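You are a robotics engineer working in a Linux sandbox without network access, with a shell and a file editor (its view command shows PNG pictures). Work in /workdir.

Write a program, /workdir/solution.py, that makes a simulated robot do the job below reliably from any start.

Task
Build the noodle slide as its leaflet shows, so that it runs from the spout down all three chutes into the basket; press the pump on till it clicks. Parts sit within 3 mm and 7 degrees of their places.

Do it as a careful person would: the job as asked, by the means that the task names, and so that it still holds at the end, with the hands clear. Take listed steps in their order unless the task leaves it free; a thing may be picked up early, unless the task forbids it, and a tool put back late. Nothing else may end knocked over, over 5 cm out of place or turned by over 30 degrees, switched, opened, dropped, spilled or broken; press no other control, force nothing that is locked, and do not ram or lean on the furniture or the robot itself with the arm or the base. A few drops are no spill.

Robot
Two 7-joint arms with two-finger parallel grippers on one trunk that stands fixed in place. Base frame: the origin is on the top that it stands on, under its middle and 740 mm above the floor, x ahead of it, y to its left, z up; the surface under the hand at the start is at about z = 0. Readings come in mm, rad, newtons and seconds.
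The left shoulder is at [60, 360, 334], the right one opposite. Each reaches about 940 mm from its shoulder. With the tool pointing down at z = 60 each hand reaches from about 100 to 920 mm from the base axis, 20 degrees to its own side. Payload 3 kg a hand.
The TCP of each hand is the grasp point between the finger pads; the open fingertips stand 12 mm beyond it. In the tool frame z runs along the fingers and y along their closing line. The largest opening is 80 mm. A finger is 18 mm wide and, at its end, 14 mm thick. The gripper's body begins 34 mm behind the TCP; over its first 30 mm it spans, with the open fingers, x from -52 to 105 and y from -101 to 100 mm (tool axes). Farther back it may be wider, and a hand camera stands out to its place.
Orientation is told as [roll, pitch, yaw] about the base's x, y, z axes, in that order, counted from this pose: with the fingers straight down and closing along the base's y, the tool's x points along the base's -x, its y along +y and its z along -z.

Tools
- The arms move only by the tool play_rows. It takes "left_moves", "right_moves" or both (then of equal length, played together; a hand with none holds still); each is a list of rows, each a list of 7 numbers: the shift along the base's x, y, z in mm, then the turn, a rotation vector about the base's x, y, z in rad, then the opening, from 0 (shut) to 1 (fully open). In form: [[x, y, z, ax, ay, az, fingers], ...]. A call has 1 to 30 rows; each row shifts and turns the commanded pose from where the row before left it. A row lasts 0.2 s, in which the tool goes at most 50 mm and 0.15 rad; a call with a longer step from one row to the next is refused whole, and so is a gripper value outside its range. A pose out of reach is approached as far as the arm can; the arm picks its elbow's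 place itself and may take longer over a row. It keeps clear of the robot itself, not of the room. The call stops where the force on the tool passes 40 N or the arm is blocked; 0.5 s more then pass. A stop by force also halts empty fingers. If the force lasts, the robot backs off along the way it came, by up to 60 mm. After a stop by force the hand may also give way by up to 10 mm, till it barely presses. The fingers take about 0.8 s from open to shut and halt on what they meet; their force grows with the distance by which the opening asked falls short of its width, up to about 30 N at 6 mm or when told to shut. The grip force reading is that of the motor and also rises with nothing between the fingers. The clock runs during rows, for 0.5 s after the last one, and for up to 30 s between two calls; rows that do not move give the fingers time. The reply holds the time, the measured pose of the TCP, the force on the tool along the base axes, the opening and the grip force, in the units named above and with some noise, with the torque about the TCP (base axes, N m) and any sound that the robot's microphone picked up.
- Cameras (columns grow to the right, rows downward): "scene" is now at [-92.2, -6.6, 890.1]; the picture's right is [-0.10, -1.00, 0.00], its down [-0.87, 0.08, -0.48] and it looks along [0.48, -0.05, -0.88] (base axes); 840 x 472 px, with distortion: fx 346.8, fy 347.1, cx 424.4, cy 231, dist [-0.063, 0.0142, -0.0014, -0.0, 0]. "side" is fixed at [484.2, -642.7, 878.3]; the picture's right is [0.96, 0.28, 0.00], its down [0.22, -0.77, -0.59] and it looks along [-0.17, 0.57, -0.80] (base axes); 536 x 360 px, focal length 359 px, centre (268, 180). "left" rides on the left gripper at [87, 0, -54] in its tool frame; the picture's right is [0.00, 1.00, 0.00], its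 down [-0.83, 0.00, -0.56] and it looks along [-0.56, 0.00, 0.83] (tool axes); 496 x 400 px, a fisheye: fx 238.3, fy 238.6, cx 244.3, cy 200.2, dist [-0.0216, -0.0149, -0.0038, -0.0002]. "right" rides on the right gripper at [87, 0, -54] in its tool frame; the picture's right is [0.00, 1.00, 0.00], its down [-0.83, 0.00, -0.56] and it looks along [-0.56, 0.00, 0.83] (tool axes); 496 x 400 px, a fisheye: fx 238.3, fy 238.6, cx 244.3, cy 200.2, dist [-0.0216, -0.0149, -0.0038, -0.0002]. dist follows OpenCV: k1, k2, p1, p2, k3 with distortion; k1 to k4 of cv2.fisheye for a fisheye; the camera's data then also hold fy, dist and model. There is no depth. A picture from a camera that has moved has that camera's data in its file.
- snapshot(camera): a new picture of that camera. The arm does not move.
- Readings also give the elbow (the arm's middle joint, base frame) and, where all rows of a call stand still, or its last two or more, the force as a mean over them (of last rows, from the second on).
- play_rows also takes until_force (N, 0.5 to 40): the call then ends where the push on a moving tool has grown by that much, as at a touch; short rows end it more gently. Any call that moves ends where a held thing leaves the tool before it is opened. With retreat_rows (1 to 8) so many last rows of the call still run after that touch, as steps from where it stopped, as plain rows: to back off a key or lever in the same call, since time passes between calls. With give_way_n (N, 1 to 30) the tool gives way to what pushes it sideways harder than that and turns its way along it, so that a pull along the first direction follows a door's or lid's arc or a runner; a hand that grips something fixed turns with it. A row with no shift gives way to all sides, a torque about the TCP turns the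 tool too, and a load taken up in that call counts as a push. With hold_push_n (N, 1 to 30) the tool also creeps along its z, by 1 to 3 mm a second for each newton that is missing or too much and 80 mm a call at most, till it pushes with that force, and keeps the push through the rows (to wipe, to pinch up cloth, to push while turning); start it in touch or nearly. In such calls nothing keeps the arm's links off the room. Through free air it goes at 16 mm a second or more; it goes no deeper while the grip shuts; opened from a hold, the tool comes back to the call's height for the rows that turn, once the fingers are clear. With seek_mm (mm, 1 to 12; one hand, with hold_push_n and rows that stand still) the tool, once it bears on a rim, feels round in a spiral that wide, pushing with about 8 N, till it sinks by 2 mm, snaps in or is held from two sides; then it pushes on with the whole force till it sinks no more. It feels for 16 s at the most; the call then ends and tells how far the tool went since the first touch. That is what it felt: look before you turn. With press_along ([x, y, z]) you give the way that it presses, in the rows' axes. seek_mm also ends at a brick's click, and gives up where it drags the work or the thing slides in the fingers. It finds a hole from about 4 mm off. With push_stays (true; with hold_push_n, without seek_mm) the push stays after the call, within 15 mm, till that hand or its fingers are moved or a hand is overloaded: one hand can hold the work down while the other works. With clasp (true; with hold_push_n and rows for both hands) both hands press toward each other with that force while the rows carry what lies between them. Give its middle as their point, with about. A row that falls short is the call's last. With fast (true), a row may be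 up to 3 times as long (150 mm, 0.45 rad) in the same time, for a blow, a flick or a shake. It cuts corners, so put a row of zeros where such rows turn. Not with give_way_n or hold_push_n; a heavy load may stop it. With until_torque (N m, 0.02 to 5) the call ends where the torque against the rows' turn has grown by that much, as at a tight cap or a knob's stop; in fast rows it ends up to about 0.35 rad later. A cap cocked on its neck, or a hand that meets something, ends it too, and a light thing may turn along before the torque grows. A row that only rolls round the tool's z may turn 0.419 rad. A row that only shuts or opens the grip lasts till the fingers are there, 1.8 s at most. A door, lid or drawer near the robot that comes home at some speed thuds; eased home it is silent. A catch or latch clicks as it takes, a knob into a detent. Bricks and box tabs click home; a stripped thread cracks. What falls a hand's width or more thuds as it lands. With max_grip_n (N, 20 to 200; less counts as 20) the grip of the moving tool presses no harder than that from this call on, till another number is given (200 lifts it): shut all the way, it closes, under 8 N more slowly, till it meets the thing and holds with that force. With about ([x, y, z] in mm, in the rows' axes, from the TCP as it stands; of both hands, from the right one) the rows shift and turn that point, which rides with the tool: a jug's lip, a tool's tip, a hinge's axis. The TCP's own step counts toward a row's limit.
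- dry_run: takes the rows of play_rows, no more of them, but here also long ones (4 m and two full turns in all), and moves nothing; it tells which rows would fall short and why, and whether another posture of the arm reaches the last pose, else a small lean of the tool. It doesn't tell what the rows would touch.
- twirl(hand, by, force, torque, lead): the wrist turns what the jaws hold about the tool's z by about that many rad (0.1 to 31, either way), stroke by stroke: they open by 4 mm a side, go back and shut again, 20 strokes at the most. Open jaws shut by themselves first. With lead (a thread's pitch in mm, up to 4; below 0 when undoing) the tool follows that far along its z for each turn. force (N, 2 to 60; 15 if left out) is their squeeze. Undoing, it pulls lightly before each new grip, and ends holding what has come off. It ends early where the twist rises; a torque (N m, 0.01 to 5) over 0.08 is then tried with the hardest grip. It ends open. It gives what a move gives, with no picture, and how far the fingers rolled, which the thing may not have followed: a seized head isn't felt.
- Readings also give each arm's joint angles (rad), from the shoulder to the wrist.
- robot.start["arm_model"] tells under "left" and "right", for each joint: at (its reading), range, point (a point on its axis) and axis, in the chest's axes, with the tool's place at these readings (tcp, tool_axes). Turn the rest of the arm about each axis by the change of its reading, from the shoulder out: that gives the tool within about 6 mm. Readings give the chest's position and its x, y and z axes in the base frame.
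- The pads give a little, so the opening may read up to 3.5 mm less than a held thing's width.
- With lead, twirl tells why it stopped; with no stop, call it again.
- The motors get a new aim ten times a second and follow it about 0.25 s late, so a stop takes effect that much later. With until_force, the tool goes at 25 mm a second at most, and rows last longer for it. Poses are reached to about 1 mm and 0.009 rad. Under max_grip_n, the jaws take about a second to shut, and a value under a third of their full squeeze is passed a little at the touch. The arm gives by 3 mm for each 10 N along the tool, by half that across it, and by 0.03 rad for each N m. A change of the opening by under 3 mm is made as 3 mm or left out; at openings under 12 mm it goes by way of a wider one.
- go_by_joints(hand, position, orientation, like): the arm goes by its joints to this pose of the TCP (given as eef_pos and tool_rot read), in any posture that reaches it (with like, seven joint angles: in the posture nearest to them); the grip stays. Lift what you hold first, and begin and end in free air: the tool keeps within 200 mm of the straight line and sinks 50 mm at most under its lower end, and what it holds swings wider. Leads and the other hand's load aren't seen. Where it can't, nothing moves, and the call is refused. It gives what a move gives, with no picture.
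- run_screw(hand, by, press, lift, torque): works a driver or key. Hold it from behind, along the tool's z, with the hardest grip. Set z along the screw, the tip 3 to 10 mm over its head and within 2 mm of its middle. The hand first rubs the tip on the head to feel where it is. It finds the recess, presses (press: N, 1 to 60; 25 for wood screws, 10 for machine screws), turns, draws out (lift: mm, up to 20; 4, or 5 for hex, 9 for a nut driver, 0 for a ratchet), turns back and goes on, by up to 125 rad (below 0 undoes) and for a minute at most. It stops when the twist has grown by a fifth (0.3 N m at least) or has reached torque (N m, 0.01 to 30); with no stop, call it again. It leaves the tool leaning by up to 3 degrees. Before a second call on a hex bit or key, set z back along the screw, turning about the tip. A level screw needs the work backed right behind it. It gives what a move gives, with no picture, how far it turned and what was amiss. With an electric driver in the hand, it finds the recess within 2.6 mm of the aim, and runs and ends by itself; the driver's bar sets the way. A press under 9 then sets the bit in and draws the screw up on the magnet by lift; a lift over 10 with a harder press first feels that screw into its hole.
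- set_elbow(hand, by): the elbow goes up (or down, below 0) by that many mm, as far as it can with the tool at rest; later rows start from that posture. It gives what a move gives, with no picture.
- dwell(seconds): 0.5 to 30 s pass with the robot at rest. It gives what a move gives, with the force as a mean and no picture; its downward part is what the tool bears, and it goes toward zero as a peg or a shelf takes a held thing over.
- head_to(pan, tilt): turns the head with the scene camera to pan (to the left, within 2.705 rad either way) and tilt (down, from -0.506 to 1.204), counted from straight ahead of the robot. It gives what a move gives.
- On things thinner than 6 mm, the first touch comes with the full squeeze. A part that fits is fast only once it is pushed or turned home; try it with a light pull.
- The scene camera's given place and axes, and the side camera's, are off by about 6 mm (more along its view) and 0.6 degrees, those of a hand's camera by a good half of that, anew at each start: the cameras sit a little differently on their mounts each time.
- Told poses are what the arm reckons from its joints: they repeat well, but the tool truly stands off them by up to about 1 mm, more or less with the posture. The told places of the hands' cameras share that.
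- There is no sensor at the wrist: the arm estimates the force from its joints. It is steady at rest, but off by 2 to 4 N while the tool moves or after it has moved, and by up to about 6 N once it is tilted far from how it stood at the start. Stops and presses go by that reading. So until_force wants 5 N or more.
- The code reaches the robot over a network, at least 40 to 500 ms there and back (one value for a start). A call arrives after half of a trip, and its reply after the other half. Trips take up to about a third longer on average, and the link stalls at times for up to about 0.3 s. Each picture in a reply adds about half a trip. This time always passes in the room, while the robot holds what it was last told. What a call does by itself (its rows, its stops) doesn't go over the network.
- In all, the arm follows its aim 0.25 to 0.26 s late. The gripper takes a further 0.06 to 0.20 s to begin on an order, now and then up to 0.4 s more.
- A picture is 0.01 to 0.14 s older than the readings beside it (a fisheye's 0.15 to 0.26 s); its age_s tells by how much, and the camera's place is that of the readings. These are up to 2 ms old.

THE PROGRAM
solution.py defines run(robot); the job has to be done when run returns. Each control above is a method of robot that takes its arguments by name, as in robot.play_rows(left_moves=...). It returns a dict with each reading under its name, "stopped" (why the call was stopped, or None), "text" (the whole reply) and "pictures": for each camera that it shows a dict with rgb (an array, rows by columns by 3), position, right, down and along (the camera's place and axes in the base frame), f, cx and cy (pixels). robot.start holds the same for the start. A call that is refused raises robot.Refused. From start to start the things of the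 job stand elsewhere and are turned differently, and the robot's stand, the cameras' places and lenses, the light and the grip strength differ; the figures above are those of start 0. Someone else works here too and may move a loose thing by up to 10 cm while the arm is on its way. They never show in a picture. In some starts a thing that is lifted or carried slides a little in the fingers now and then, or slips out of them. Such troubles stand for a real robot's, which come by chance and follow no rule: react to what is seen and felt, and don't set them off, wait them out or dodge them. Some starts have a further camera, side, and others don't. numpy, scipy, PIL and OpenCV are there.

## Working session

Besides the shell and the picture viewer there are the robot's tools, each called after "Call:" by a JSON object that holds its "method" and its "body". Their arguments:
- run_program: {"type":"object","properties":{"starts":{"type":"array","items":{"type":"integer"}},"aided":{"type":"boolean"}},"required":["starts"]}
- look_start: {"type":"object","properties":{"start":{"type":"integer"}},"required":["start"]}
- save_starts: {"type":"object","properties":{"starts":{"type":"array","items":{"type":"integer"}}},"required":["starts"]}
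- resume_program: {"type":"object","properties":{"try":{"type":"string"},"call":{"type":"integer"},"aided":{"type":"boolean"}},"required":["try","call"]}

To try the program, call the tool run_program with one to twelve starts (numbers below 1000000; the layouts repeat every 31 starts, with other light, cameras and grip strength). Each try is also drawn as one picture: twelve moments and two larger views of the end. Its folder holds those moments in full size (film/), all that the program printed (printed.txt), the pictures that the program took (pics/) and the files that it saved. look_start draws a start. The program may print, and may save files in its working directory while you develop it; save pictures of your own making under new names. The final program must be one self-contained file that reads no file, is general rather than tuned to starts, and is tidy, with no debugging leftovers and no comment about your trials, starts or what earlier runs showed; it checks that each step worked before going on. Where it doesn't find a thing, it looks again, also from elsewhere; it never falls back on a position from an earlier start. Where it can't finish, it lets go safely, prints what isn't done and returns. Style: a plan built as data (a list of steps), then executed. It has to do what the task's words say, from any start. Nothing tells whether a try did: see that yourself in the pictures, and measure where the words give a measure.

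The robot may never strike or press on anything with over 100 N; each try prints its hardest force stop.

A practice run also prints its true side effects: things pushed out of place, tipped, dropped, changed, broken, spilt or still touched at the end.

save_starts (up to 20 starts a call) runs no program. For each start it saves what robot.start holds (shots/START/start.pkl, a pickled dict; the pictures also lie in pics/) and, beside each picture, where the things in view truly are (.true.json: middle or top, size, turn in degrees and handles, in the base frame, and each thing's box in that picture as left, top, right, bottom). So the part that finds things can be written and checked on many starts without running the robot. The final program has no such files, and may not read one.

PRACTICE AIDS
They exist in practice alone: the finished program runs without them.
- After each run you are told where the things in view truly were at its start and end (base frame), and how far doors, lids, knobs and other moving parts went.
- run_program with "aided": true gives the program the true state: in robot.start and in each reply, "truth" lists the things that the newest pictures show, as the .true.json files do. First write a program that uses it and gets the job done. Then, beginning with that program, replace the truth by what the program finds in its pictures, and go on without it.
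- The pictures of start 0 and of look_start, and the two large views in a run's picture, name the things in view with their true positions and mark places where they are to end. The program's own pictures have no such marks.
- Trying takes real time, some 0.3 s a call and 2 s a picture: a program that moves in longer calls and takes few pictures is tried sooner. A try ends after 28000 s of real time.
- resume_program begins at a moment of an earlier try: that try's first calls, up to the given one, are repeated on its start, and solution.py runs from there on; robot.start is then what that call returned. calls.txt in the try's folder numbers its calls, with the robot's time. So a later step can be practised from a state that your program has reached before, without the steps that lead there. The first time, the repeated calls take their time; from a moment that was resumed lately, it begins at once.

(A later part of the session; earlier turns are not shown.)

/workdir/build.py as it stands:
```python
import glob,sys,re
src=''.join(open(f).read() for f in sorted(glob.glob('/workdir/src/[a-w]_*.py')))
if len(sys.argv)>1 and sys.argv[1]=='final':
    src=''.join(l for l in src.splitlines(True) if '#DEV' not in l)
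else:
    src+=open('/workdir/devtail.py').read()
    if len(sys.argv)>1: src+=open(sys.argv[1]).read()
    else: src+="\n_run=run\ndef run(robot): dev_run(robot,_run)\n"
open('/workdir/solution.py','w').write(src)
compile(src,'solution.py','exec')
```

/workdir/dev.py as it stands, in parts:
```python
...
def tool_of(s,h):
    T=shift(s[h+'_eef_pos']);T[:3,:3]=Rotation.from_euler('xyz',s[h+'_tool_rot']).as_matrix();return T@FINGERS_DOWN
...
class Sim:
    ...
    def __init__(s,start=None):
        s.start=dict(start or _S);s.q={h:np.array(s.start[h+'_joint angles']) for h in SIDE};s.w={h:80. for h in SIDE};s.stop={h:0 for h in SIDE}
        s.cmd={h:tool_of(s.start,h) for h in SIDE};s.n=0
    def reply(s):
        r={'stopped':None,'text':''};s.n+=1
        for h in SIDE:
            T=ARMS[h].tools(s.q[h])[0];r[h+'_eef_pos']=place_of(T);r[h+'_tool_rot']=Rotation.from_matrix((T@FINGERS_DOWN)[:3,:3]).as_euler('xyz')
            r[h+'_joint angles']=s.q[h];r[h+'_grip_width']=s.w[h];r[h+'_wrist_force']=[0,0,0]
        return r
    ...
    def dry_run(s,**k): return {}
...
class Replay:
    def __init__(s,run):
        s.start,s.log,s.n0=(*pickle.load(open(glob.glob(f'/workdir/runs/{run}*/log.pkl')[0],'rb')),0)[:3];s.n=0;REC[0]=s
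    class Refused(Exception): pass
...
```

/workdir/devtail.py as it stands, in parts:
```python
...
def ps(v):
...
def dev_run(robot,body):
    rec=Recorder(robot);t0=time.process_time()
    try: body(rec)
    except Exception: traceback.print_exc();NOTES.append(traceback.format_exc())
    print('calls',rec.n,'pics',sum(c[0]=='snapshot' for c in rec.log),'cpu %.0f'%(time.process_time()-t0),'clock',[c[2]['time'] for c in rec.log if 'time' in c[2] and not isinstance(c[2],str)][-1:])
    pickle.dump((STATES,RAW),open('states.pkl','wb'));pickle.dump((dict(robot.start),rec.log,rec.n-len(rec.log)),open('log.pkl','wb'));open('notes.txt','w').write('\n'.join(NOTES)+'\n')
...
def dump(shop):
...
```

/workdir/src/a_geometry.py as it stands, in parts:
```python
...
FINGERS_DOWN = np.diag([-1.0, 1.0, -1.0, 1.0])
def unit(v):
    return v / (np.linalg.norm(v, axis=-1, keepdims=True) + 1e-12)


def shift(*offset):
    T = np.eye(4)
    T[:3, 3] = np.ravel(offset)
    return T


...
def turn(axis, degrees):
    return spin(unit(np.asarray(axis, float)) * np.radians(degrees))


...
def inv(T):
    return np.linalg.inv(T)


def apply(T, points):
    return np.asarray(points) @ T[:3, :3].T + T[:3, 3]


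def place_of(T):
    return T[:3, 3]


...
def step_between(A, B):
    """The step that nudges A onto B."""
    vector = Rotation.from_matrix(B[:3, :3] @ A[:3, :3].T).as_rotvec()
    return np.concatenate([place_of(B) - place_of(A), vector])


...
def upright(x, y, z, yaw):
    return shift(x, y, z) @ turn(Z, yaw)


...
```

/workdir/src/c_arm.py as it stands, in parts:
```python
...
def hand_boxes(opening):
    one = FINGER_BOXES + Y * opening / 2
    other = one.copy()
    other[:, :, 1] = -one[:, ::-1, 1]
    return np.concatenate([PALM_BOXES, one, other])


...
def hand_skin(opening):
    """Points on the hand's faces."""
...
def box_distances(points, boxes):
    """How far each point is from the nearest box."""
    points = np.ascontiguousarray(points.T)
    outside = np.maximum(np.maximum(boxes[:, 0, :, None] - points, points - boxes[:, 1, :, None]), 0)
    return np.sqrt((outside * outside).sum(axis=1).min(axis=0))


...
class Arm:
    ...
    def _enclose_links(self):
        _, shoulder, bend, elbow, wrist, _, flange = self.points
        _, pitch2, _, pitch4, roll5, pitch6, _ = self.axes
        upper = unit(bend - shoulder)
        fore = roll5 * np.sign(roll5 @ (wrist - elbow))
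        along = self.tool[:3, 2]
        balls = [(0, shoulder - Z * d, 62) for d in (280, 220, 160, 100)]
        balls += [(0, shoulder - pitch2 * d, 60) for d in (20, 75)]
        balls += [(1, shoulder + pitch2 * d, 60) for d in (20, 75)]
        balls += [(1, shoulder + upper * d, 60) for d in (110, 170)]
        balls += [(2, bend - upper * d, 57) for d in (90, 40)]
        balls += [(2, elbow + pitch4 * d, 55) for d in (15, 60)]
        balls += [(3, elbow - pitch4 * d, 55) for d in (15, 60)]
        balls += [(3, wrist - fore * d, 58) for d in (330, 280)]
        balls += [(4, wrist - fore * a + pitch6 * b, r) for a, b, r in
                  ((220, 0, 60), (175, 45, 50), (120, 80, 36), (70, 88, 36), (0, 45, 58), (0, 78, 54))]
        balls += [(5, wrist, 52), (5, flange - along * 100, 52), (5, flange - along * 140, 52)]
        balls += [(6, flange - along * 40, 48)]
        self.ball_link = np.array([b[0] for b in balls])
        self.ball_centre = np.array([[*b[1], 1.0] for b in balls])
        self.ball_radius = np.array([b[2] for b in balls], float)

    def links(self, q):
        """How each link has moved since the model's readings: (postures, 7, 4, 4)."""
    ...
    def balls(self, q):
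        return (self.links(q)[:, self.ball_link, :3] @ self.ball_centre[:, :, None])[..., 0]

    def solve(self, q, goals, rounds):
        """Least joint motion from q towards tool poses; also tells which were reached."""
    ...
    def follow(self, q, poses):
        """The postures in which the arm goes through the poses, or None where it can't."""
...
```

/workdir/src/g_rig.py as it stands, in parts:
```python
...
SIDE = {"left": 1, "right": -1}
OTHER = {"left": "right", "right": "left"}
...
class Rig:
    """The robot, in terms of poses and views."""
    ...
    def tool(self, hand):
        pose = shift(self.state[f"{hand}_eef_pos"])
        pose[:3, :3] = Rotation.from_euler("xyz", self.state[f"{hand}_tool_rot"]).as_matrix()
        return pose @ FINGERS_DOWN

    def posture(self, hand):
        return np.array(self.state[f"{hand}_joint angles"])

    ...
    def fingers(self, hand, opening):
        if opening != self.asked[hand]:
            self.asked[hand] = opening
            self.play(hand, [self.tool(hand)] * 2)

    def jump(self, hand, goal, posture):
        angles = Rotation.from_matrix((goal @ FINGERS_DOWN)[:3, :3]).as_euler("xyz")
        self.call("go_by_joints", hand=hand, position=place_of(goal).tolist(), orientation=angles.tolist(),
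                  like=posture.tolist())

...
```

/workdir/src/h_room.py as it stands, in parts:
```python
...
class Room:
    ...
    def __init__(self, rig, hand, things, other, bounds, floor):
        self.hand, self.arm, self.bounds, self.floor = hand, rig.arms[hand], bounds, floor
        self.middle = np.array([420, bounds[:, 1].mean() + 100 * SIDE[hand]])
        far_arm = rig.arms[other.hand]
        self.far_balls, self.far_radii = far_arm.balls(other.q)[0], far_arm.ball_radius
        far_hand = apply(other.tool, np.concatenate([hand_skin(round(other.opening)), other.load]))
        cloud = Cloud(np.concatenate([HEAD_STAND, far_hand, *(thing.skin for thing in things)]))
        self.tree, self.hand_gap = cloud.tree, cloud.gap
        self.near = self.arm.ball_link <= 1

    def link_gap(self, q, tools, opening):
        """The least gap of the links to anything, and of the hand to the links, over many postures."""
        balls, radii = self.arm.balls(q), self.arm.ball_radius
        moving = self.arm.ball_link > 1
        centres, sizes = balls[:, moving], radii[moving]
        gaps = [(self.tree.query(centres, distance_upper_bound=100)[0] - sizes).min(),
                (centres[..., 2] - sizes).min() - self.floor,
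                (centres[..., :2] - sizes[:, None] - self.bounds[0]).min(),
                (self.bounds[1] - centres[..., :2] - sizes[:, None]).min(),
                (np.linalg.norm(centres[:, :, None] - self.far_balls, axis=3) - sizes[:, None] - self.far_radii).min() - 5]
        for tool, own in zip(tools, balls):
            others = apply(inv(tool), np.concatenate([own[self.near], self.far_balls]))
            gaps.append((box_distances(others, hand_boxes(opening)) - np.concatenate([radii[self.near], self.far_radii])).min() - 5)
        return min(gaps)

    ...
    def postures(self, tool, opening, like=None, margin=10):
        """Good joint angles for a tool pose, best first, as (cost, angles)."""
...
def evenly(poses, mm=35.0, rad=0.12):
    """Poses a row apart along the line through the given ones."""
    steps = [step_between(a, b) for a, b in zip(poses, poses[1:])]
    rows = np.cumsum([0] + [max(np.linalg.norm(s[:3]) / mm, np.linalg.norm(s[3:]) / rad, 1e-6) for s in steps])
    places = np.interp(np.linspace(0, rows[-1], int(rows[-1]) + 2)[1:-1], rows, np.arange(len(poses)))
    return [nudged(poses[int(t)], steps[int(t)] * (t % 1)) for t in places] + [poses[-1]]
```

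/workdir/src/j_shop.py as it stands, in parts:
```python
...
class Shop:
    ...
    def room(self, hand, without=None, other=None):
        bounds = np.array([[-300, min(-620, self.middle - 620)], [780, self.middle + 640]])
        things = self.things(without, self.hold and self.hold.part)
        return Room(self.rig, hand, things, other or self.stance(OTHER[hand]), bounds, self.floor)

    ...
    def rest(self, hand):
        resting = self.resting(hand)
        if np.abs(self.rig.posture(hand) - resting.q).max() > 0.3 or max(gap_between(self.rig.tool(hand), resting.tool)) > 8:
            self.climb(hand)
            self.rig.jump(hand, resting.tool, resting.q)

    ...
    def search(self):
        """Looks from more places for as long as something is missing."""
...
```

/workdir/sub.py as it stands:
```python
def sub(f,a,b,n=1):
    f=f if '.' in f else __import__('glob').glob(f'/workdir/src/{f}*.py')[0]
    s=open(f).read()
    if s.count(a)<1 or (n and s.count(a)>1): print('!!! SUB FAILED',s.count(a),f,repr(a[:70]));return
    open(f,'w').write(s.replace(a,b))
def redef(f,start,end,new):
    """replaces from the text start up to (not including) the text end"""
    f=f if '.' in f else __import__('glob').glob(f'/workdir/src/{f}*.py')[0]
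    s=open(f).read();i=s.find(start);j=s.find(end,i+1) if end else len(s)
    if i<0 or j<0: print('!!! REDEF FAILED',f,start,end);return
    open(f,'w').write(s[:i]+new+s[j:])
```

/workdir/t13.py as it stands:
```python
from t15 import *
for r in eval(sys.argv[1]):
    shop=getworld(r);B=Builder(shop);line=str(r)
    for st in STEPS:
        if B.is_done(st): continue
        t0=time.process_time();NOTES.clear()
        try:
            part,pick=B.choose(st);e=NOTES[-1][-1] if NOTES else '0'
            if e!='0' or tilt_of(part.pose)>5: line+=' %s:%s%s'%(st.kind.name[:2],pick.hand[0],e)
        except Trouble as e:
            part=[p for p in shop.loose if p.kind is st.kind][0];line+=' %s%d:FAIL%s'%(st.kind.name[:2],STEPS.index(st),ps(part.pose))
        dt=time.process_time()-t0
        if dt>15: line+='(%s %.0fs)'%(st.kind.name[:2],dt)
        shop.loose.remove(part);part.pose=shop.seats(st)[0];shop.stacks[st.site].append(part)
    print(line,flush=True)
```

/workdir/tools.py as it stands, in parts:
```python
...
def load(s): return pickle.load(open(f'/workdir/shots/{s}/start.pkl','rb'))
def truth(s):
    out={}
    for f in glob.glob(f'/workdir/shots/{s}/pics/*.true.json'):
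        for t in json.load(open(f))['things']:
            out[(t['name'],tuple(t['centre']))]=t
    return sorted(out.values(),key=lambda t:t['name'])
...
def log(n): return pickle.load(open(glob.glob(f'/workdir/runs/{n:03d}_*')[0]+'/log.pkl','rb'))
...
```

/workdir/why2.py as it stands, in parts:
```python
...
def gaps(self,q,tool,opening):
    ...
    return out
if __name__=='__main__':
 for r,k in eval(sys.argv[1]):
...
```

```bash
cd /workdir && cat > e_dry.py <<'E'
def run(robot):
    def body(rec):
        rig=Rig(rec);shop=Shop(rig);out=[]
        for h in SIDE: shop.rest(h)
        def probe(hand,poses):
            rows=[];cur=rig.tool(hand)
            for p in poses:
                rows.append([*step_between(cur,p).tolist(),rig.asked[hand]/80]);cur=p
            try: r=rec.dry_run(**{hand+'_moves':rows})
            except rec.Refused as e: r={'text':'REF '+str(e)}
            out.append((hand,rig.tool(hand),rig.posture(hand),rig.posture(OTHER[hand]),rig.asked[hand],poses,r['text']))
        # left arm across, right arm swung away
        t=shift(250,-760,450)@FINGERS_DOWN;rig.jump('right',t,rig.arms['right'].postures(t,(0.0,))[0][0,0])
        rig.fingers('left',44)
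        for yaw in (0,45,90,135,180,-135,-90,-45):
            t=upright(380,-150,400,yaw)@FINGERS_DOWN
            P=shop.room('left').postures(t,44)
            if not P: continue
            try: rig.jump('left',t,P[0][1])
            except Trouble: continue
            for y,z in ((-300,30),(-360,30),(-300,100),(-240,60),(-180,60),(-100,60),(0,60)):
                probe('left',[upright(380,y,z,yaw)@FINGERS_DOWN,upright(40,y,z,yaw)@FINGERS_DOWN])
        shop.rest('left');shop.rest('right');rig.fingers('right',44)
        for yaw in (0,45,90,135,180,-135,-90,-45):
            t=upright(450,-330,400,yaw)@FINGERS_DOWN
            P=shop.room('right').postures(t,44)
            if not P: continue
            try: rig.jump('right',t,P[0][1])
            except Trouble: continue
            for y,z in ((-300,30),(-360,30),(-240,60),(-100,60),(0,60)):
                probe('right',[upright(450,y,z,yaw)@FINGERS_DOWN,upright(40,y,z,yaw)@FINGERS_DOWN])
            for tilt in (-30,30):
                T=turn(Y,tilt)@turn(Z,yaw)@FINGERS_DOWN
                probe('right',[shift(450,-330,40)@T,shift(40,-330,40)@T])
        pickle.dump(out,open('dry.pkl','wb'))
    dev_run(robot,body)
E
python build.py e_dry.py
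```

```text
(no output)
```

Call:
{"method": "run_program", "body": {"starts": [5]}}

```text
start 5: the program ran to its end; ended at 84 s after 137 calls; force stops 0; side effects: none; picture: runs/019_start5/film.png
truly, at the start (base frame, mm): noodle slide basin middle [323.0, 93.0, 25.0], turned -85.0 degrees; bamboo joint middle [205.0, -315.0, 36.0], turned -16.0 degrees; bamboo chute middle [229.0, 399.0, 32.0], turned -110.0 degrees; bamboo joint middle [219.0, -218.0, 36.0], turned 19.0 degrees; bamboo joint middle [373.0, -130.0, 36.0], turned 88.0 degrees; bamboo chute middle [342.0, 378.0, 32.0], turned -83.0 degrees; bamboo joint middle [265.0, -338.0, 36.0], turned -68.0 degrees; bamboo joint middle [211.0, -104.0, 36.0], turned -70.0 degrees; bamboo joint middle [273.0, -272.0, 36.0], turned -15.0 degrees; bamboo chute middle [479.0, 401.0, 32.0], turned -90.0 degrees; noodle basket middle [481.0, -157.0, 33.0], turned 2.0 degrees; spring onion dish middle [461.0, -243.0, 25.0], turned -95.0 degrees; riser pipe middle [465.0, -305.0, 85.0], turned -90.0 degrees; water spout middle [315.0, 533.0, 26.0], turned 174.0 degrees; water pump middle [339.0, -342.0, 28.0], turned 30.0 degrees; noodle slide leaflet middle [650.0, 48.0, 133.0], turned -94.0 degrees
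truly, at the end (base frame, mm): noodle slide basin middle [323.0, 93.0, 25.0], turned -85.0 degrees; bamboo joint middle [205.0, -315.0, 36.0], turned -16.0 degrees; bamboo chute middle [229.0, 399.0, 32.0], turned -110.0 degrees; bamboo joint middle [219.0, -218.0, 36.0], turned 19.0 degrees; bamboo joint middle [373.0, -130.0, 36.0], turned 88.0 degrees; bamboo chute middle [342.0, 378.0, 32.0], turned -83.0 degrees; bamboo joint middle [265.0, -338.0, 36.0], turned -68.0 degrees; bamboo joint middle [211.0, -104.0, 36.0], turned -70.0 degrees; bamboo joint middle [273.0, -272.0, 36.0], turned -15.0 degrees; bamboo chute middle [479.0, 401.0, 32.0], turned -90.0 degrees; noodle basket middle [481.0, -157.0, 33.0], turned 2.0 degrees; spring onion dish middle [461.0, -243.0, 25.0], turned -95.0 degrees; riser pipe middle [465.0, -305.0, 85.0], turned -90.0 degrees; water spout middle [315.0, 533.0, 26.0], turned 174.0 degrees; water pump middle [339.0, -342.0, 28.0], turned 30.0 degrees; bamboo joint board middle [355.0, -215.0, 11.0], turned -90.0 degrees
calls 137 pics 0 cpu 0 clock [82.8]
```

```bash
cd /workdir && export OMP_NUM_THREADS=1 OPENBLAS_NUM_THREADS=1 && cat > t33.py <<'E'
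from dev import *
import re
out=pickle.load(open(glob.glob('runs/019*/dry.pkl')[0],'rb'))
for hand,tool,q,qo,w,poses,text in out:
    m=re.search(r'\(row (\d): ([^;]*); short by ([\d.]+) mm and ([\d.]+)',text)
    if not m: print(hand,ps(poses[-1]),text[:80]);continue
    k=int(m[1])-1;a=([tool]+poses)[k];b=poses[k];d=float(m[3])
    T=shift(-unit(place_of(b)-place_of(a))*d)@b
    A=ARMS[hand];P=evenly([tool]+poses[:k]+[T]);Q=A.follow(q,P)
    s=''
    if Q is not None:
        for name,c in (('R',[60,-360]),):
            H=apply(T,hand_skin(44));H=H[H[:,2]<334];r=np.linalg.norm(H[:,:2]-c,axis=1);j=r.argmin()
            B=A.balls(Q[-1])[0];rb=np.linalg.norm(B[:,:2]-c,axis=1)-A.ball_radius;rb[(B[:,2]>400)|(A.ball_link<2)]=999
            s+=' hand r %.0f at %s tool%s; ball %d r %.0f'%(r[j],H[j].round(),apply(inv(T),H[j]).round(),rb.argmin(),rb.min())
    print(hand[0],k+1,ps(T),m[2][:40].replace('the arm would meet',''),m[4],s)
E
python t33.py
```

```text
l 2 (262.0 -300.0 30.0 y0.0 t0.0)  the robot's body 0.0  hand r 101 at [ 150. -315.  112.] tool[112. -15. -82.]; ball 25 r 159
l 2 (271.0 -360.0 30.0 y0.0 t0.0)  the robot's body 0.0  hand r 99 at [ 159. -360.  112.] tool[112.   0. -82.]; ball 24 r 155
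l 2 (259.0 -300.0 100.0 y0.0 t0.0)  the robot's body 0.0  hand r 98 at [ 147. -315.  182.] tool[112. -15. -82.]; ball 25 r 156
l 2 (201.0 -240.0 60.0 y0.0 t0.0)  the other arm 0.0  hand r 109 at [  89. -255.  142.] tool[112. -15. -82.]; ball 25 r 133
l 2 (143.0 -180.0 60.0 y0.0 t0.0)  the robot's body 0.0  hand r 94 at [ 113. -282.  170.] tool[  30. -102. -110.]; ball 25 r 146
l 2 (63.0 -100.0 60.0 y0.0 t0.0)  the robot's body 0.0  hand r 158 at [  63. -202.  170.] tool[   0. -102. -110.]; ball 25 r 208
l 2 (122.0 0.0 60.0 y0.0 t0.0)  the robot's body 0.0  hand r 260 at [  92. -102.  170.] tool[  30. -102. -110.]; ball 25 r 313
l 2 (246.0 -300.0 30.0 y45.0 t0.0)  the robot's body 0.0 
l 2 (306.0 -360.0 30.0 y45.0 t0.0)  the other arm 0.0  hand r 160 at [ 213. -312.  192.] tool[  32.  100. -162.]; ball 24 r 183
l 2 (327.0 -300.0 100.0 y45.0 t0.0)  the other arm 0.0  hand r 177 at [ 237. -369.  182.] tool[112.  15. -82.]; ball 26 r 222
l 2 (237.0 -240.0 60.0 y45.0 t0.0)  the robot's body 0.0 
l 2 (174.0 -180.0 60.0 y45.0 t0.0)  the robot's body 0.0 
l 2 (130.0 -100.0 60.0 y45.0 t0.0)  the robot's body 0.0 
l 2 (101.0 0.0 60.0 y45.0 t0.0)  the robot's body 0.0 
l 2 (256.0 -300.0 30.0 y90.0 t0.0)  the robot's body 0.0  hand r 99 at [ 154. -330.  140.] tool[  30.  102. -110.]; ball 25 r 153
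l 2 (263.0 -360.0 30.0 y90.0 t0.0)  the robot's body 0.0  hand r 101 at [ 161. -360.  140.] tool[   0.  102. -110.]; ball 26 r 151
l 2 (254.0 -300.0 100.0 y90.0 t0.0)  the robot's body 0.0  hand r 97 at [ 152. -330.  210.] tool[  30.  102. -110.]; ball 25 r 151
l 2 (201.0 -240.0 60.0 y90.0 t0.0)  the other arm 0.0  hand r 97 at [ 101. -272.  222.] tool[  32.  100. -162.]; ball 25 r 133
l 2 (149.0 -180.0 60.0 y90.0 t0.0)  the robot's body 0.0  hand r 100 at [ 134. -292.  142.] tool[112.  15. -82.]; ball 25 r 149
left (40.0 -100.0 60.0 y90.0 t0.0) every row is in reach
l 2 (123.0 0.0 60.0 y90.0 t0.0)  the robot's body 0.0  hand r 253 at [ 108. -112.  142.] tool[112.  15. -82.]; ball 26 r 314
l 2 (245.0 -300.0 30.0 y135.0 t0.0)  the robot's body 0.0  hand r 92 at [ 152. -351.  140.] tool[ -30.  102. -110.]; ball 25 r 142
l 2 (233.0 -360.0 30.0 y135.0 t0.0)  the robot's body 0.0  hand r 93 at [ 140. -408.  192.] tool[ -32.  100. -162.]; ball 26 r 121
l 2 (243.0 -300.0 100.0 y135.0 t0.0)  the other arm 0.0  hand r 90 at [ 150. -351.  210.] tool[ -30.  102. -110.]; ball 25 r 141
l 2 (227.0 -240.0 60.0 y135.0 t0.0)  the robot's body 0.0  hand r 101 at [ 134. -291.  170.] tool[ -30.  102. -110.]; ball 25 r 154
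l 2 (155.0 -180.0 60.0 y135.0 t0.0)  the robot's body 0.0  hand r 97 at [ 104. -273.  170.] tool[  30.  102. -110.]; ball 25 r 152
left (40.0 -100.0 60.0 y135.0 t0.0) every row is in reach
l 2 (83.0 0.0 60.0 y135.0 t0.0)  the robot's body 0.0  hand r 268 at [ 35. -93. 222.] tool[  32.  100. -162.]; ball 25 r 309
l 2 (219.0 -300.0 30.0 y180.0 t0.0)  the other arm 0.0  hand r 114 at [ 173. -346.  280.] tool[ -46.   46. -250.]; ball 25 r 118
l 2 (216.0 -360.0 30.0 y180.0 t0.0)  the other arm 0.0  hand r 104 at [ 164. -364.  113.] tool[-52.   4. -83.]; ball 26 r 104
l 2 (246.0 -300.0 100.0 y180.0 t0.0)  the other arm 0.0  hand r 140 at [ 194. -319.  183.] tool[-52.  19. -83.]; ball 25 r 143
l 2 (201.0 -240.0 60.0 y180.0 t0.0)  the other arm 0.0  hand r 111 at [ 169. -340.  222.] tool[ -32.  100. -162.]; ball 25 r 133
l 2 (146.0 -180.0 60.0 y180.0 t0.0)  the robot's body 0.0  hand r 96 at [ 116. -282.  170.] tool[ -30.  102. -110.]; ball 25 r 147
l 2 (51.0 -100.0 60.0 y180.0 t0.0)  the robot's body 0.0  hand r 158 at [  58. -202.  170.] tool[   8.  102. -110.]; ball 25 r 208
l 2 (70.0 0.0 60.0 y180.0 t0.0)  the robot's body 0.0  hand r 258 at [  62. -102.  170.] tool[  -8.  102. -110.]; ball 25 r 308
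l 2 (219.0 -300.0 30.0 y-135.0 t0.0)  the other arm 0.0  hand r 111 at [ 154. -300.  280.] tool[ -46.  -46. -250.]; ball 25 r 118
l 2 (230.0 -360.0 30.0 y-135.0 t0.0)  the robot's body 0.0  hand r 92 at [ 137. -309.  140.] tool[ -30. -102. -110.]; ball 26 r 118
l 2 (243.0 -300.0 100.0 y-135.0 t0.0)  the other arm 0.0  hand r 132 at [ 178. -300.  327.] tool[ -46.  -46. -227.]; ball 25 r 141
l 2 (201.0 -240.0 60.0 y-135.0 t0.0)  the other arm 0.0  hand r 133 at [ 156. -269.  143.] tool[-52. -11. -83.]; ball 25 r 133
l 2 (48.0 -180.0 60.0 y-135.0 t0.0)  the robot's body 0.0  hand r 94 at [  96. -273.  222.] tool[ -32.  100. -162.]; ball 25 r 128
l 2 (89.0 -100.0 60.0 y-135.0 t0.0)  the robot's body 0.0  hand r 184 at [ 137. -193.  222.] tool[ -32.  100. -162.]; ball 25 r 210
l 2 (83.0 0.0 60.0 y-135.0 t0.0)  the robot's body 0.0  hand r 276 at [131. -93. 222.] tool[ -32.  100. -162.]; ball 25 r 309
l 2 (254.0 -300.0 30.0 y-90.0 t0.0)  the robot's body 0.0  hand r 97 at [ 152. -330.  140.] tool[ -30. -102. -110.]; ball 25 r 151
l 2 (271.0 -360.0 30.0 y-90.0 t0.0)  the robot's body 0.0  hand r 109 at [ 169. -360.  140.] tool[   0. -102. -110.]; ball 24 r 153
l 2 (254.0 -300.0 100.0 y-90.0 t0.0)  the robot's body 0.0  hand r 97 at [ 152. -330.  210.] tool[ -30. -102. -110.]; ball 25 r 151
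l 2 (204.0 -240.0 60.0 y-90.0 t0.0)  the other arm 0.0  hand r 99 at [ 102. -270.  170.] tool[ -30. -102. -110.]; ball 25 r 135
left (40.0 -180.0 60.0 y-90.0 t0.0) every row is in reach
left (40.0 -100.0 60.0 y-90.0 t0.0) every row is in reach
l 2 (123.0 0.0 60.0 y-90.0 t0.0)  the robot's body 0.0  hand r 311 at [104. -52. 143.] tool[-52. -19. -83.]; ball 25 r 313
l 2 (245.0 -300.0 30.0 y-45.0 t0.0)  the robot's body 0.0  hand r 92 at [ 152. -351.  140.] tool[  30. -102. -110.]; ball 25 r 142
l 2 (225.0 -360.0 30.0 y-45.0 t0.0)  the robot's body 0.0  hand r 88 at [ 132. -411.  140.] tool[  30. -102. -110.]; ball 26 r 113
l 2 (243.0 -300.0 100.0 y-45.0 t0.0)  the other arm 0.0  hand r 90 at [ 150. -351.  210.] tool[  30. -102. -110.]; ball 25 r 141
l 2 (228.0 -240.0 60.0 y-45.0 t0.0)  the robot's body 0.0  hand r 102 at [ 135. -291.  170.] tool[  30. -102. -110.]; ball 25 r 154
l 2 (151.0 -180.0 60.0 y-45.0 t0.0)  the robot's body 0.0  hand r 95 at [ 100. -273.  170.] tool[ -30. -102. -110.]; ball 25 r 150
l 2 (76.0 -100.0 60.0 y-45.0 t0.0)  the robot's body 0.0  hand r 170 at [  25. -193.  170.] tool[ -30. -102. -110.]; ball 25 r 208
l 2 (83.0 0.0 60.0 y-45.0 t0.0)  the robot's body 0.0  hand r 268 at [ 32. -93. 170.] tool[ -30. -102. -110.]; ball 25 r 309
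r 2 (264.0 -300.0 30.0 y0.0 t0.0)  the robot's body 0.0 
r 2 (272.0 -360.0 30.0 y0.0 t0.0)  the robot's body 0.0 
r 2 (265.0 -240.0 60.0 y0.0 t0.0) joint 4 at its end (1 is at the shoulder 0.0 
right (40.0 -100.0 60.0 y0.0 t0.0) every row is in reach
r 2 (123.0 0.0 60.0 y0.0 t0.0)  the robot's body 0.0  hand r 260 at [  93. -102.  170.] tool[  30. -102. -110.]; ball 20 r 207
r 2 (313.0 -330.0 40.0 y0.0 t30.0)  the robot's body 0.0 
r 2 (234.0 -330.0 40.0 y0.0 t30.0) joint 4 at its end (1 is at the shoulder 0.0 
r 2 (248.0 -300.0 30.0 y45.0 t0.0)  the robot's body 0.0 
r 2 (229.0 -360.0 30.0 y45.0 t0.0)  the robot's body 0.0 
r 2 (265.0 -240.0 60.0 y45.0 t0.0) joint 4 at its end (1 is at the shoulder 0.0 
r 2 (86.0 -100.0 60.0 y45.0 t0.0)  the robot's body 0.0 
r 2 (83.0 0.0 60.0 y45.0 t0.0)  the robot's body 0.0  hand r 274 at [ 14. -90. 142.] tool[112. -15. -82.]; ball 20 r 204
r 2 (313.0 -330.0 40.0 y45.0 t30.0)  the robot's body 0.0 
r 2 (198.0 -330.0 40.0 y45.0 t30.0)  the robot's body 0.0 
r 2 (255.0 -300.0 30.0 y90.0 t0.0)  the robot's body 0.0 
r 2 (270.0 -360.0 30.0 y90.0 t0.0) joint 4, 6 at its end (1 is at the shoul 0.0 
r 2 (265.0 -240.0 60.0 y90.0 t0.0) joint 4 at its end (1 is at the shoulder 0.0 
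right (40.0 -100.0 60.0 y90.0 t0.0) every row is in reach
r 2 (124.0 0.0 60.0 y90.0 t0.0)  the robot's body 0.0  hand r 253 at [ 109. -112.  142.] tool[112.  15. -82.]; ball 20 r 207
r 2 (315.0 -330.0 40.0 y90.0 t30.0)  the robot's body 0.0 
r 2 (234.0 -330.0 40.0 y90.0 t30.0) joint 4 at its end (1 is at the shoulder 0.0 
r 2 (244.0 -300.0 30.0 y135.0 t0.0)  the robot's body 0.0 
r 2 (221.0 -360.0 30.0 y135.0 t0.0)  the robot's body 0.0 
r 2 (264.0 -240.0 60.0 y135.0 t0.0) joint 4 at its end (1 is at the shoulder 0.0 
right (40.0 -100.0 60.0 y135.0 t0.0) every row is in reach
r 2 (83.0 0.0 60.0 y135.0 t0.0)  the robot's body 0.0  hand r 268 at [ 35. -93. 222.] tool[  32.  100. -162.]; ball 20 r 205
r 2 (316.0 -330.0 40.0 y135.0 t30.0)  the robot's body 0.0 
r 2 (205.0 -330.0 40.0 y135.0 t30.0)  the robot's body 0.0 
r 2 (207.0 -300.0 30.0 y180.0 t0.0)  the robot's body 0.0 
r 2 (215.0 -360.0 30.0 y180.0 t0.0)  the robot's body 0.0 
r 2 (266.0 -240.0 60.0 y180.0 t0.0) joint 4 at its end (1 is at the shoulder 0.0 
right (40.0 -100.0 60.0 y180.0 t0.0) every row is in reach
r 2 (71.0 0.0 60.0 y180.0 t0.0)  the robot's body 0.0  hand r 258 at [  63. -102.  170.] tool[  -8.  102. -110.]; ball 20 r 204
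r 2 (316.0 -330.0 40.0 y180.0 t30.0)  the robot's body 0.0 
r 2 (209.0 -330.0 40.0 y180.0 t30.0) joint 4, 7 at its end (1 is at the shoul 0.0 
r 2 (222.0 -300.0 30.0 y-135.0 t0.0)  the robot's body 0.0 
r 2 (238.0 -360.0 30.0 y-135.0 t0.0)  the robot's body 0.0 
r 2 (347.0 -240.0 60.0 y-135.0 t0.0)  the robot's body 0.0 
r 2 (84.0 -100.0 60.0 y-135.0 t0.0)  the robot's body 0.0 
r 2 (83.0 0.0 60.0 y-135.0 t0.0)  the robot's body 0.0  hand r 276 at [131. -93. 222.] tool[ -32.  100. -162.]; ball 24 r 222
r 2 (316.0 -330.0 40.0 y-135.0 t30.0)  the robot's body 0.0 
r 2 (244.0 -330.0 40.0 y-135.0 t30.0)  the robot's body 0.0 
r 2 (262.0 -300.0 30.0 y-90.0 t0.0) joint 4, 6 at its end (1 is at the shoul 0.0 
r 2 (270.0 -360.0 30.0 y-90.0 t0.0) joint 4, 6 at its end (1 is at the shoul 0.0 
r 2 (264.0 -240.0 60.0 y-90.0 t0.0) joint 4 at its end (1 is at the shoulder 0.0 
r 2 (80.0 -100.0 60.0 y-90.0 t0.0) joint 7 at its end (1 is at the shoulder 0.0 
r 2 (165.0 0.0 60.0 y-90.0 t0.0)  the robot's body 0.0 
r 2 (313.0 -330.0 40.0 y-90.0 t30.0)  the robot's body 0.0 
r 2 (233.0 -330.0 40.0 y-90.0 t30.0) joint 4 at its end (1 is at the shoulder 0.0 
r 2 (245.0 -300.0 30.0 y-45.0 t0.0)  the robot's body 0.0 
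r 2 (234.0 -360.0 30.0 y-45.0 t0.0)  the robot's body 0.0 
r 2 (264.0 -240.0 60.0 y-45.0 t0.0) joint 4 at its end (1 is at the shoulder 0.0 
r 2 (76.0 -100.0 60.0 y-45.0 t0.0)  the robot's body 0.0 
r 2 (101.0 0.0 60.0 y-45.0 t0.0)  the robot's body 0.0 
r 2 (313.0 -330.0 40.0 y-45.0 t30.0)  the robot's body 0.0 
r 2 (205.0 -330.0 40.0 y-45.0 t30.0)  the robot's body 0.0 
```

```bash
cd /workdir && ls -ld --time-style=full-iso runs/008_* runs/009_* runs/01[0-9]* | awk '{print $7,$9}'; for d in runs/008_*; do ls -l --time-style=full-iso $d | awk '{print $7,$9}' | tr '\n' ' '; echo; done; cat runs/018*/printed.txt | tail -5; nproc
```

```text
07:57:49.142208392 runs/008_start0
07:57:36.850207874 runs/008_start14
07:57:43.682208162 runs/008_start18
07:57:35.765719293 runs/008_start21
07:57:34.938207793 runs/008_start23
07:57:33.170207718 runs/008_start24
07:57:55.926208678 runs/008_start3
07:57:44.262208186 runs/008_start9
08:17:36.426258470 runs/009_start11
08:17:37.846258530 runs/009_start5
08:31:47.086294349 runs/010_start5
08:42:09.694320610 runs/011_start5
08:50:19.738341279 runs/012_start5
08:56:24.150356649 runs/013_start11
09:14:06.778401469 runs/014_start11
09:19:59.206416334 runs/015_start11
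09:42:22.534472993 runs/016_start11
09:47:28.030485879 runs/017_start11
10:15:34.118556995 runs/018_start36
10:26:39.646585066 runs/019_start5
  00:00:00.000000000 calls.txt 07:57:49.130208392 film 00:00:00.000000000 film.png 07:57:43.610208159 log.pkl 07:57:42.229934326 pics 07:57:43.610208159 printed.txt 07:56:51.826204575 solution.py 
  00:00:00.000000000 calls.txt 07:57:36.826207873 film 00:00:00.000000000 film.png 07:57:31.058879196 log.pkl 07:57:29.476923455 pics 07:57:31.058879196 printed.txt 07:56:37.148308697 solution.py 
  00:00:00.000000000 calls.txt 07:57:43.662208161 film 00:00:00.000000000 film.png 07:57:38.370207938 log.pkl 07:57:36.980729942 pics 07:57:38.370207938 printed.txt 07:56:50.427612015 solution.py 
  00:00:00.000000000 calls.txt 07:57:35.722207826 film 00:00:00.000000000 film.png 07:57:29.918207581 log.pkl 07:57:28.970510443 pics 07:57:29.918207581 printed.txt 07:56:37.352204642 solution.py 
  00:00:00.000000000 calls.txt 07:57:34.926207792 film 00:00:00.000000000 film.png 07:57:29.186207550 log.pkl 07:57:27.788932307 pics 07:57:29.190207551 printed.txt 07:56:36.973441631 solution.py 
  00:00:00.000000000 calls.txt 07:57:33.158207718 film 00:00:00.000000000 film.png 07:57:27.242715667 log.pkl 07:57:25.445982892 pics 07:57:27.242715667 printed.txt 07:56:34.961301632 solution.py 
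  00:00:00.000000000 calls.txt 07:57:55.914208678 film 00:00:00.000000000 film.png 07:57:50.426208446 log.pkl 07:57:49.462731990 pics 07:57:50.426208446 printed.txt 07:56:51.758801277 solution.py 
  00:00:00.000000000 calls.txt 07:57:44.206208184 film 00:00:00.000000000 film.png 07:57:38.922207961 log.pkl 07:57:37.422916198 pics 07:57:38.922207961 printed.txt 07:56:49.170432745 solution.py 
fit basket (ring): no basket can be taken
fit basket (ring): no basket can be taken
fit basket (ring): no basket can be taken
Not done: fit basket (ring), fit joint (third green post), fit joint (third green post), fit chute (third green post), fit riser (black post), fit spout (black post), inspect basin (all)
calls 461 pics 116 cpu 90 clock [1081.7]
2
```

```bash
cd /workdir && export OMP_NUM_THREADS=1 OPENBLAS_NUM_THREADS=1 && cat > t34.py <<'E'
from dev import *
import re
out=pickle.load(open(glob.glob('runs/019*/dry.pkl')[0],'rb'))
def rep(hand,T,q,qo,w):
    A=ARMS[hand];O=ARMS[OTHER[hand]];B=A.balls(q)[0];F=O.balls(qo)[0];R=A.ball_radius;L=A.ball_link
    s=''
    for name,c in (('R',[60,-360]),('L',[60,360])):
        ax=np.array([[*c,z] for z in range(0,260,10)],float)
        d=box_distances(apply(inv(T),ax),hand_boxes(w))
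        db=np.linalg.norm(B[L>1][:,None]-ax,axis=2)-R[L>1][:,None]
        if min(d.min(),db.min())<160: s+=' %s hand %.0f(z%d) ball %.0f(b%d z%d)'%(name,d.min(),ax[d.argmin(),2],db.min(),np.flatnonzero(L>1)[db.min(axis=1).argmin()],ax[db.min(axis=0).argmin(),2])
    D=np.linalg.norm(B[L>1][:,None]-F[4:],axis=2)-R[L>1][:,None]-R[4:];k=np.unravel_index(D.argmin(),D.shape)
    H=box_distances(apply(inv(T),F[4:]),hand_boxes(w))-R[4:]
    if min(D.min(),H.min())<50: s+=' | far: ball %.0f (%d-%d) hand %.0f (%d)'%(D.min(),np.flatnonzero(L>1)[k[0]],k[1]+4,H.min(),H.argmin()+4)
    own=np.flatnonzero(L<=1)[4:];end=np.flatnonzero(L>=4)
    D=np.linalg.norm(B[end][:,None]-B[own],axis=2)-R[end][:,None]-R[own];k=np.unravel_index(D.argmin(),D.shape)
    H=box_distances(apply(inv(T),B[own]),hand_boxes(w))-R[own]
    if min(D.min(),H.min())<50: s+=' | own: ball %.0f (%d-%d) hand %.0f (%d)'%(D.min(),end[k[0]],own[k[1]],H.min(),own[H.argmin()])
    return s
if __name__=='__main__':
  for hand,tool,q,qo,w,poses,text in out:
    m=re.search(r'\(row (\d): ([^;]*); short by ([\d.]+) mm and ([\d.]+)',text)
    if not m or 'meet' not in m[2]: continue
    k=int(m[1])-1;a=([tool]+poses)[k];b=poses[k];d=float(m[3])
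    T=shift(-unit(place_of(b)-place_of(a))*d)@b
    if abs(T[1,3])<150 or (hand=='left' and 'body' in m[2]): continue
    A=ARMS[hand];P=evenly([tool]+poses[:k]+[T]);Q=q
    for p in P: Q=A.solve(Q,p,8)[0][0]
    print(hand[0],ps(T),m[2][18:],Q[3].round(2),rep(hand,T,Q,qo,w))
  for run,h,calls in (('018','left',(242,322,338,356,378)),('016','left',(400,412,424))):
    S,L,n0=pickle.load(open(glob.glob(f'/workdir/runs/{run}*/log.pkl')[0],'rb'))
    for i in calls:
        r=L[i-n0-1][2];print(i,rep(h,tool_of(r,h),np.array(r[h+'_joint angles']),np.array(r[OTHER[h]+'_joint angles']),r[h+'_grip_width']))
E
python t34.py
```

```text
l (201.0 -240.0 60.0 y0.0 t0.0)  the other arm 1.95  R hand 109(z110) ball 133(b25 z250) | far: ball 6 (26-7) hand -6 (7)
l (306.0 -360.0 30.0 y45.0 t0.0)  the other arm 1.13 
l (327.0 -300.0 100.0 y45.0 t0.0)  the other arm 1.51 
l (201.0 -240.0 60.0 y90.0 t0.0)  the other arm 1.87  R hand 97(z170) ball 133(b25 z250) | far: ball 6 (26-7) hand -6 (7)
l (243.0 -300.0 100.0 y135.0 t0.0)  the other arm 1.65  R hand 90(z160) ball 145(b27 z240) | far: ball 7 (26-7) hand -3 (7)
l (219.0 -300.0 30.0 y180.0 t0.0)  the other arm 1.65  R hand 114(z140) ball 118(b25 z230) | far: ball 3 (26-7) hand 11 (7)
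l (216.0 -360.0 30.0 y180.0 t0.0)  the other arm 1.32  R hand 104(z80) ball 104(b25 z230) | far: ball 3 (26-7) hand 9 (7)
l (246.0 -300.0 100.0 y180.0 t0.0)  the other arm 1.65  R hand 140(z150) ball 147(b27 z240) | far: ball 10 (26-7) hand 13 (7)
l (201.0 -240.0 60.0 y180.0 t0.0)  the other arm 1.95  R hand 111(z170) ball 133(b25 z250) | far: ball 6 (26-7) hand -6 (7)
l (219.0 -300.0 30.0 y-135.0 t0.0)  the other arm 1.65  R hand 111(z140) ball 118(b25 z230) | far: ball 3 (26-7) hand 6 (7)
l (243.0 -300.0 100.0 y-135.0 t0.0)  the other arm 1.65  R hand 132(z210) ball 145(b27 z240) | far: ball 7 (26-7) hand -3 (7)
l (201.0 -240.0 60.0 y-135.0 t0.0)  the other arm 1.95  R hand 133(z110) ball 133(b25 z250) | far: ball 6 (26-7) hand 11 (7)
l (204.0 -240.0 60.0 y-90.0 t0.0)  the other arm 1.95  R hand 99(z120) ball 136(b25 z250) | far: ball 8 (26-7) hand -4 (7)
l (243.0 -300.0 100.0 y-45.0 t0.0)  the other arm 1.65  R hand 90(z160) ball 145(b27 z240) | far: ball 7 (26-7) hand -3 (7)
r (264.0 -300.0 30.0 y0.0 t0.0)  the robot's body 3.04  R hand 102(z80) ball 57(b23 z240) | own: ball -21 (21-5) hand 51 (5)
r (272.0 -360.0 30.0 y0.0 t0.0)  the robot's body 3.04  R hand 100(z80) ball 137(b24 z240) | own: ball 40 (24-7) hand 59 (7)
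r (313.0 -330.0 40.0 y0.0 t30.0)  the robot's body 3.04  R hand 88(z230) ball 76(b23 z220) | own: ball 20 (22-5) hand 35 (5)
r (248.0 -300.0 30.0 y45.0 t0.0)  the robot's body 3.04  R hand 99(z80) ball 58(b23 z240) | own: ball -28 (21-5) hand 49 (5)
r (229.0 -360.0 30.0 y45.0 t0.0)  the robot's body 3.04  R hand 90(z140) ball 139(b24 z240) | own: ball 38 (24-7) hand 21 (7)
r (313.0 -330.0 40.0 y45.0 t30.0)  the robot's body 3.04  R hand 78(z220) ball 76(b23 z220) | own: ball 20 (22-5) hand 35 (5)
r (198.0 -330.0 40.0 y45.0 t30.0)  the robot's body 3.04  R hand 92(z120) ball 148(b24 z250) | own: ball 33 (24-5) hand 78 (5)
r (255.0 -300.0 30.0 y90.0 t0.0)  the robot's body 3.04  R hand 98(z90) ball 58(b23 z240) | own: ball -25 (21-5) hand 42 (5)
r (315.0 -330.0 40.0 y90.0 t30.0)  the robot's body 3.04  R hand 87(z130) ball 77(b23 z220) | own: ball 21 (22-5) hand 36 (5)
r (244.0 -300.0 30.0 y135.0 t0.0)  the robot's body 3.04  R hand 91(z90) ball 138(b24 z240) | own: ball 39 (24-7) hand 32 (7)
r (221.0 -360.0 30.0 y135.0 t0.0)  the robot's body 3.04  R hand 83(z140) ball 140(b24 z240) | own: ball 38 (24-7) hand 17 (7)
r (316.0 -330.0 40.0 y135.0 t30.0)  the robot's body 3.04  R hand 81(z220) ball 77(b23 z220) | own: ball 22 (22-5) hand 36 (5)
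r (205.0 -330.0 40.0 y135.0 t30.0)  the robot's body 3.04  R hand 92(z110) ball 147(b24 z250) | own: ball 42 (24-5) hand 69 (5)
r (207.0 -300.0 30.0 y180.0 t0.0)  the robot's body 3.04  R hand 102(z140) ball 147(b24 z250) | own: ball 55 (26-5) hand 1 (5)
r (215.0 -360.0 30.0 y180.0 t0.0)  the robot's body 3.04  R hand 103(z80) ball 143(b24 z250) | own: ball 45 (24-7) hand 4 (7)
r (316.0 -330.0 40.0 y180.0 t30.0)  the robot's body 3.04  R hand 91(z230) ball 77(b23 z220) | own: ball 22 (22-5) hand 37 (5)
r (222.0 -300.0 30.0 y-135.0 t0.0)  the robot's body 2.99  R hand 114(z140) ball 92(b23 z240) | own: ball 27 (26-5) hand 20 (5)
r (238.0 -360.0 30.0 y-135.0 t0.0)  the robot's body 2.98  R hand 99(z90) ball 98(b23 z240) | own: ball 37 (26-5) hand 36 (5)
r (347.0 -240.0 60.0 y-135.0 t0.0)  the robot's body 2.97 
r (316.0 -330.0 40.0 y-135.0 t30.0)  the robot's body 2.97  R hand 81(z220) ball 87(b26 z250) | own: ball -2 (26-7) hand 38 (7)
r (244.0 -330.0 40.0 y-135.0 t30.0)  the robot's body 2.98  R hand 152(z130) ball 148(b22 z250) | own: ball 22 (21-5) hand 108 (5)
r (313.0 -330.0 40.0 y-90.0 t30.0)  the robot's body 3.04  R hand 88(z230) ball 99(b23 z210)
r (245.0 -300.0 30.0 y-45.0 t0.0)  the robot's body 3.04  R hand 92(z90) ball 59(b23 z240) | own: ball -24 (21-5) hand 53 (5)
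r (234.0 -360.0 30.0 y-45.0 t0.0)  the robot's body 3.04  R hand 95(z90) ball 139(b24 z240) | own: ball 38 (24-7) hand 24 (7)
r (313.0 -330.0 40.0 y-45.0 t30.0)  the robot's body 3.04  R hand 78(z220) ball 76(b23 z220) | own: ball 20 (22-5) hand 35 (5)
r (205.0 -330.0 40.0 y-45.0 t30.0)  the robot's body 3.04  R hand 92(z110) ball 146(b24 z250) | own: ball 49 (24-5) hand 76 (5)
242  R hand 92(z170) ball 150(b27 z250) | far: ball 56 (25-7) hand 27 (7)
322  R hand 91(z150) ball 119(b27 z230) | far: ball 47 (25-7) hand 43 (7)
338  R hand 101(z140) ball 147(b27 z190)
356  R hand 102(z130) ball 149(b27 z190)
378  R hand 105(z150) ball 149(b27 z210)
400  | far: ball 3 (26-23) hand 29 (23)
412  | far: ball 1 (26-23) hand 27 (23)
424  | far: ball 1 (26-23) hand 25 (23)
```

```bash
cd /workdir && export OMP_NUM_THREADS=1 OPENBLAS_NUM_THREADS=1 && python - <<'E'
from sub import *
sub('c_arm','''        balls = [(0, shoulder - Z * d, 62) for d in (280, 220, 160, 100)]
''','''        balls = [(0, shoulder - Z * d, 62) for d in (280, 235, 190, 145, 100)]
        pedestal = len(balls)
''')
sub('c_arm','''        self.ball_radius = np.array([b[2] for b in balls], float)
''','''        self.ball_radius = np.array([b[2] for b in balls], float)
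        self.berth = self.ball_radius + np.where(np.arange(len(balls)) < pedestal, 44, 10)  # the robot keeps this off
''')
sub('h_room','''        self.far_balls, self.far_radii = far_arm.balls(other.q)[0], far_arm.ball_radius
''','''        self.far_balls, self.far_berth = far_arm.balls(other.q)[0], far_arm.berth
''')
sub('h_room','''                (np.linalg.norm(centres[:, :, None] - self.far_balls, axis=3) - sizes[:, None] - self.far_radii).min() - 5]
        for tool, own in zip(tools, balls):
            others = apply(inv(tool), np.concatenate([own[self.near], self.far_balls]))
            gaps.append((box_distances(others, hand_boxes(opening)) - np.concatenate([radii[self.near], self.far_radii])).min() - 5)
''','''                (np.linalg.norm(centres[:, :, None] - self.far_balls, axis=3) - sizes[:, None] - self.far_berth).min()]
        berth = np.concatenate([self.arm.berth[self.near], self.far_berth])
        for tool, own in zip(tools, balls):
            others = apply(inv(tool), np.concatenate([own[self.near], self.far_balls]))
            gaps.append((box_distances(others, hand_boxes(opening)) - berth).min())
''')
E
python - <<'E'
from tools import *
import numpy as np
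for s in range(31):
    T=truth(s);o=[]
    for t in T:
        if 'board' in t['name'] or 'leaflet' in t['name'] or 'basin' in t['name']: continue
        c=np.array(t['centre']);r=min(np.hypot(c[0]-60,c[1]-y) for y in (360,-360))
        if r<165: o.append('%s(%d,%d,%d) r%d'%(t['name'].split()[-1],*c,r))
    print(s,len(T),*o)
E
cat t15.py; (python t13.py "[0,3,21,23,24]" > tmp/p1.txt &  python t13.py "[30,6,9,14,18,'018:318']" > tmp/p2.txt; wait; cat tmp/p1.txt tmp/p2.txt)
```

```text
0 16 joint(183,-354,28) r123 joint(163,-421,15) r119
1 16 chute(220,359,32) r160 joint(214,-346,36) r154
2 16
3 16
4 16
5 16 joint(205,-315,36) r151
6 16 chute(213,388,32) r155 dish(167,-250,19) r153
7 16 pump(217,-347,28) r157
8 16
9 16 joint(163,-268,15) r138
10 16
11 16 chute(207,434,32) r164
12 16 joint(212,-315,36) r158
13 16
14 16 joint(193,-302,36) r145
15 16 joint(165,-240,15) r159
16 16 joint(216,-395,36) r159
17 16 chute(217,357,32) r157 joint(159,-271,15) r133
18 16
19 16
20 16 joint(202,-313,36) r149
21 16 chute(216,377,25) r156 joint(159,-277,15) r129
22 16 joint(157,-263,15) r137
23 16 chute(160,489,20) r163
24 16 joint(161,-276,15) r131
25 16
26 16 chute(140,484,29) r147 joint(202,-287,36) r159 joint(152,-243,36) r148
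27 16
28 16
29 16
30 16 joint(199,-392,36) r142 joint(220,-322,36) r164
from dev import *
STEPS=[s for s in PLAN if s.action=='fit']
def getworld(r): return world(r) if isinstance(r,int) else state(*r.split(':')[:1],*map(int,r.split(':')[1:]),sim=True)
def upto(r,k):
    shop=getworld(r);B=Builder(shop)
    for st in STEPS[:k]:
        if B.is_done(st): continue
        part=min([p for p in shop.loose if p.kind is st.kind],key=lambda part: tilt_of(part.pose) // 10 * 1000 + np.linalg.norm(part.middle - shop.basin.middle))
        shop.loose.remove(part);part.pose=shop.seats(st)[0];shop.stacks[st.site].append(part)
    return shop,B,STEPS[k]
0 pu:r3 jo:r4 jo10:FAIL(192.0 -415.2 14.9 y-173.9 t88.2) ch:l1
3 pu2:FAIL(269.9 -401.4 28.2 y-120.6 t90.2) jo:r1 jo:r3 sp:l1
21 di:r1 pu:l1 jo:r1 jo:l3 ch:r1
23 pu:l1 jo:l1 jo:l1 jo:r3 ch:l3
24 pu:r6 jo:l1 jo:r3 jo:l3 jo9:FAIL(187.0 -134.6 14.6 y178.3 t88.8) jo:l1
30 pu:r3 jo:l1 jo:l2
6 di:l1 pu:l1 jo:l1 jo:l1 jo:l1 jo:r3 ch:r2 sp:l0
9 ba:r0 pu:l1 jo:l1 jo:r3 jo:l3
14 pu:l1 jo:r1 ch:l0
18 pu:l1 jo:r1 jo:r1
018:318 jo10:FAIL(169.6 -323.9 8.0 y60.4 t0.0) ch11:FAIL(228.8 397.2 8.2 y-109.7 t0.0) ri12:FAIL(571.1 156.1 12.1 y103.4 t90.3)
```

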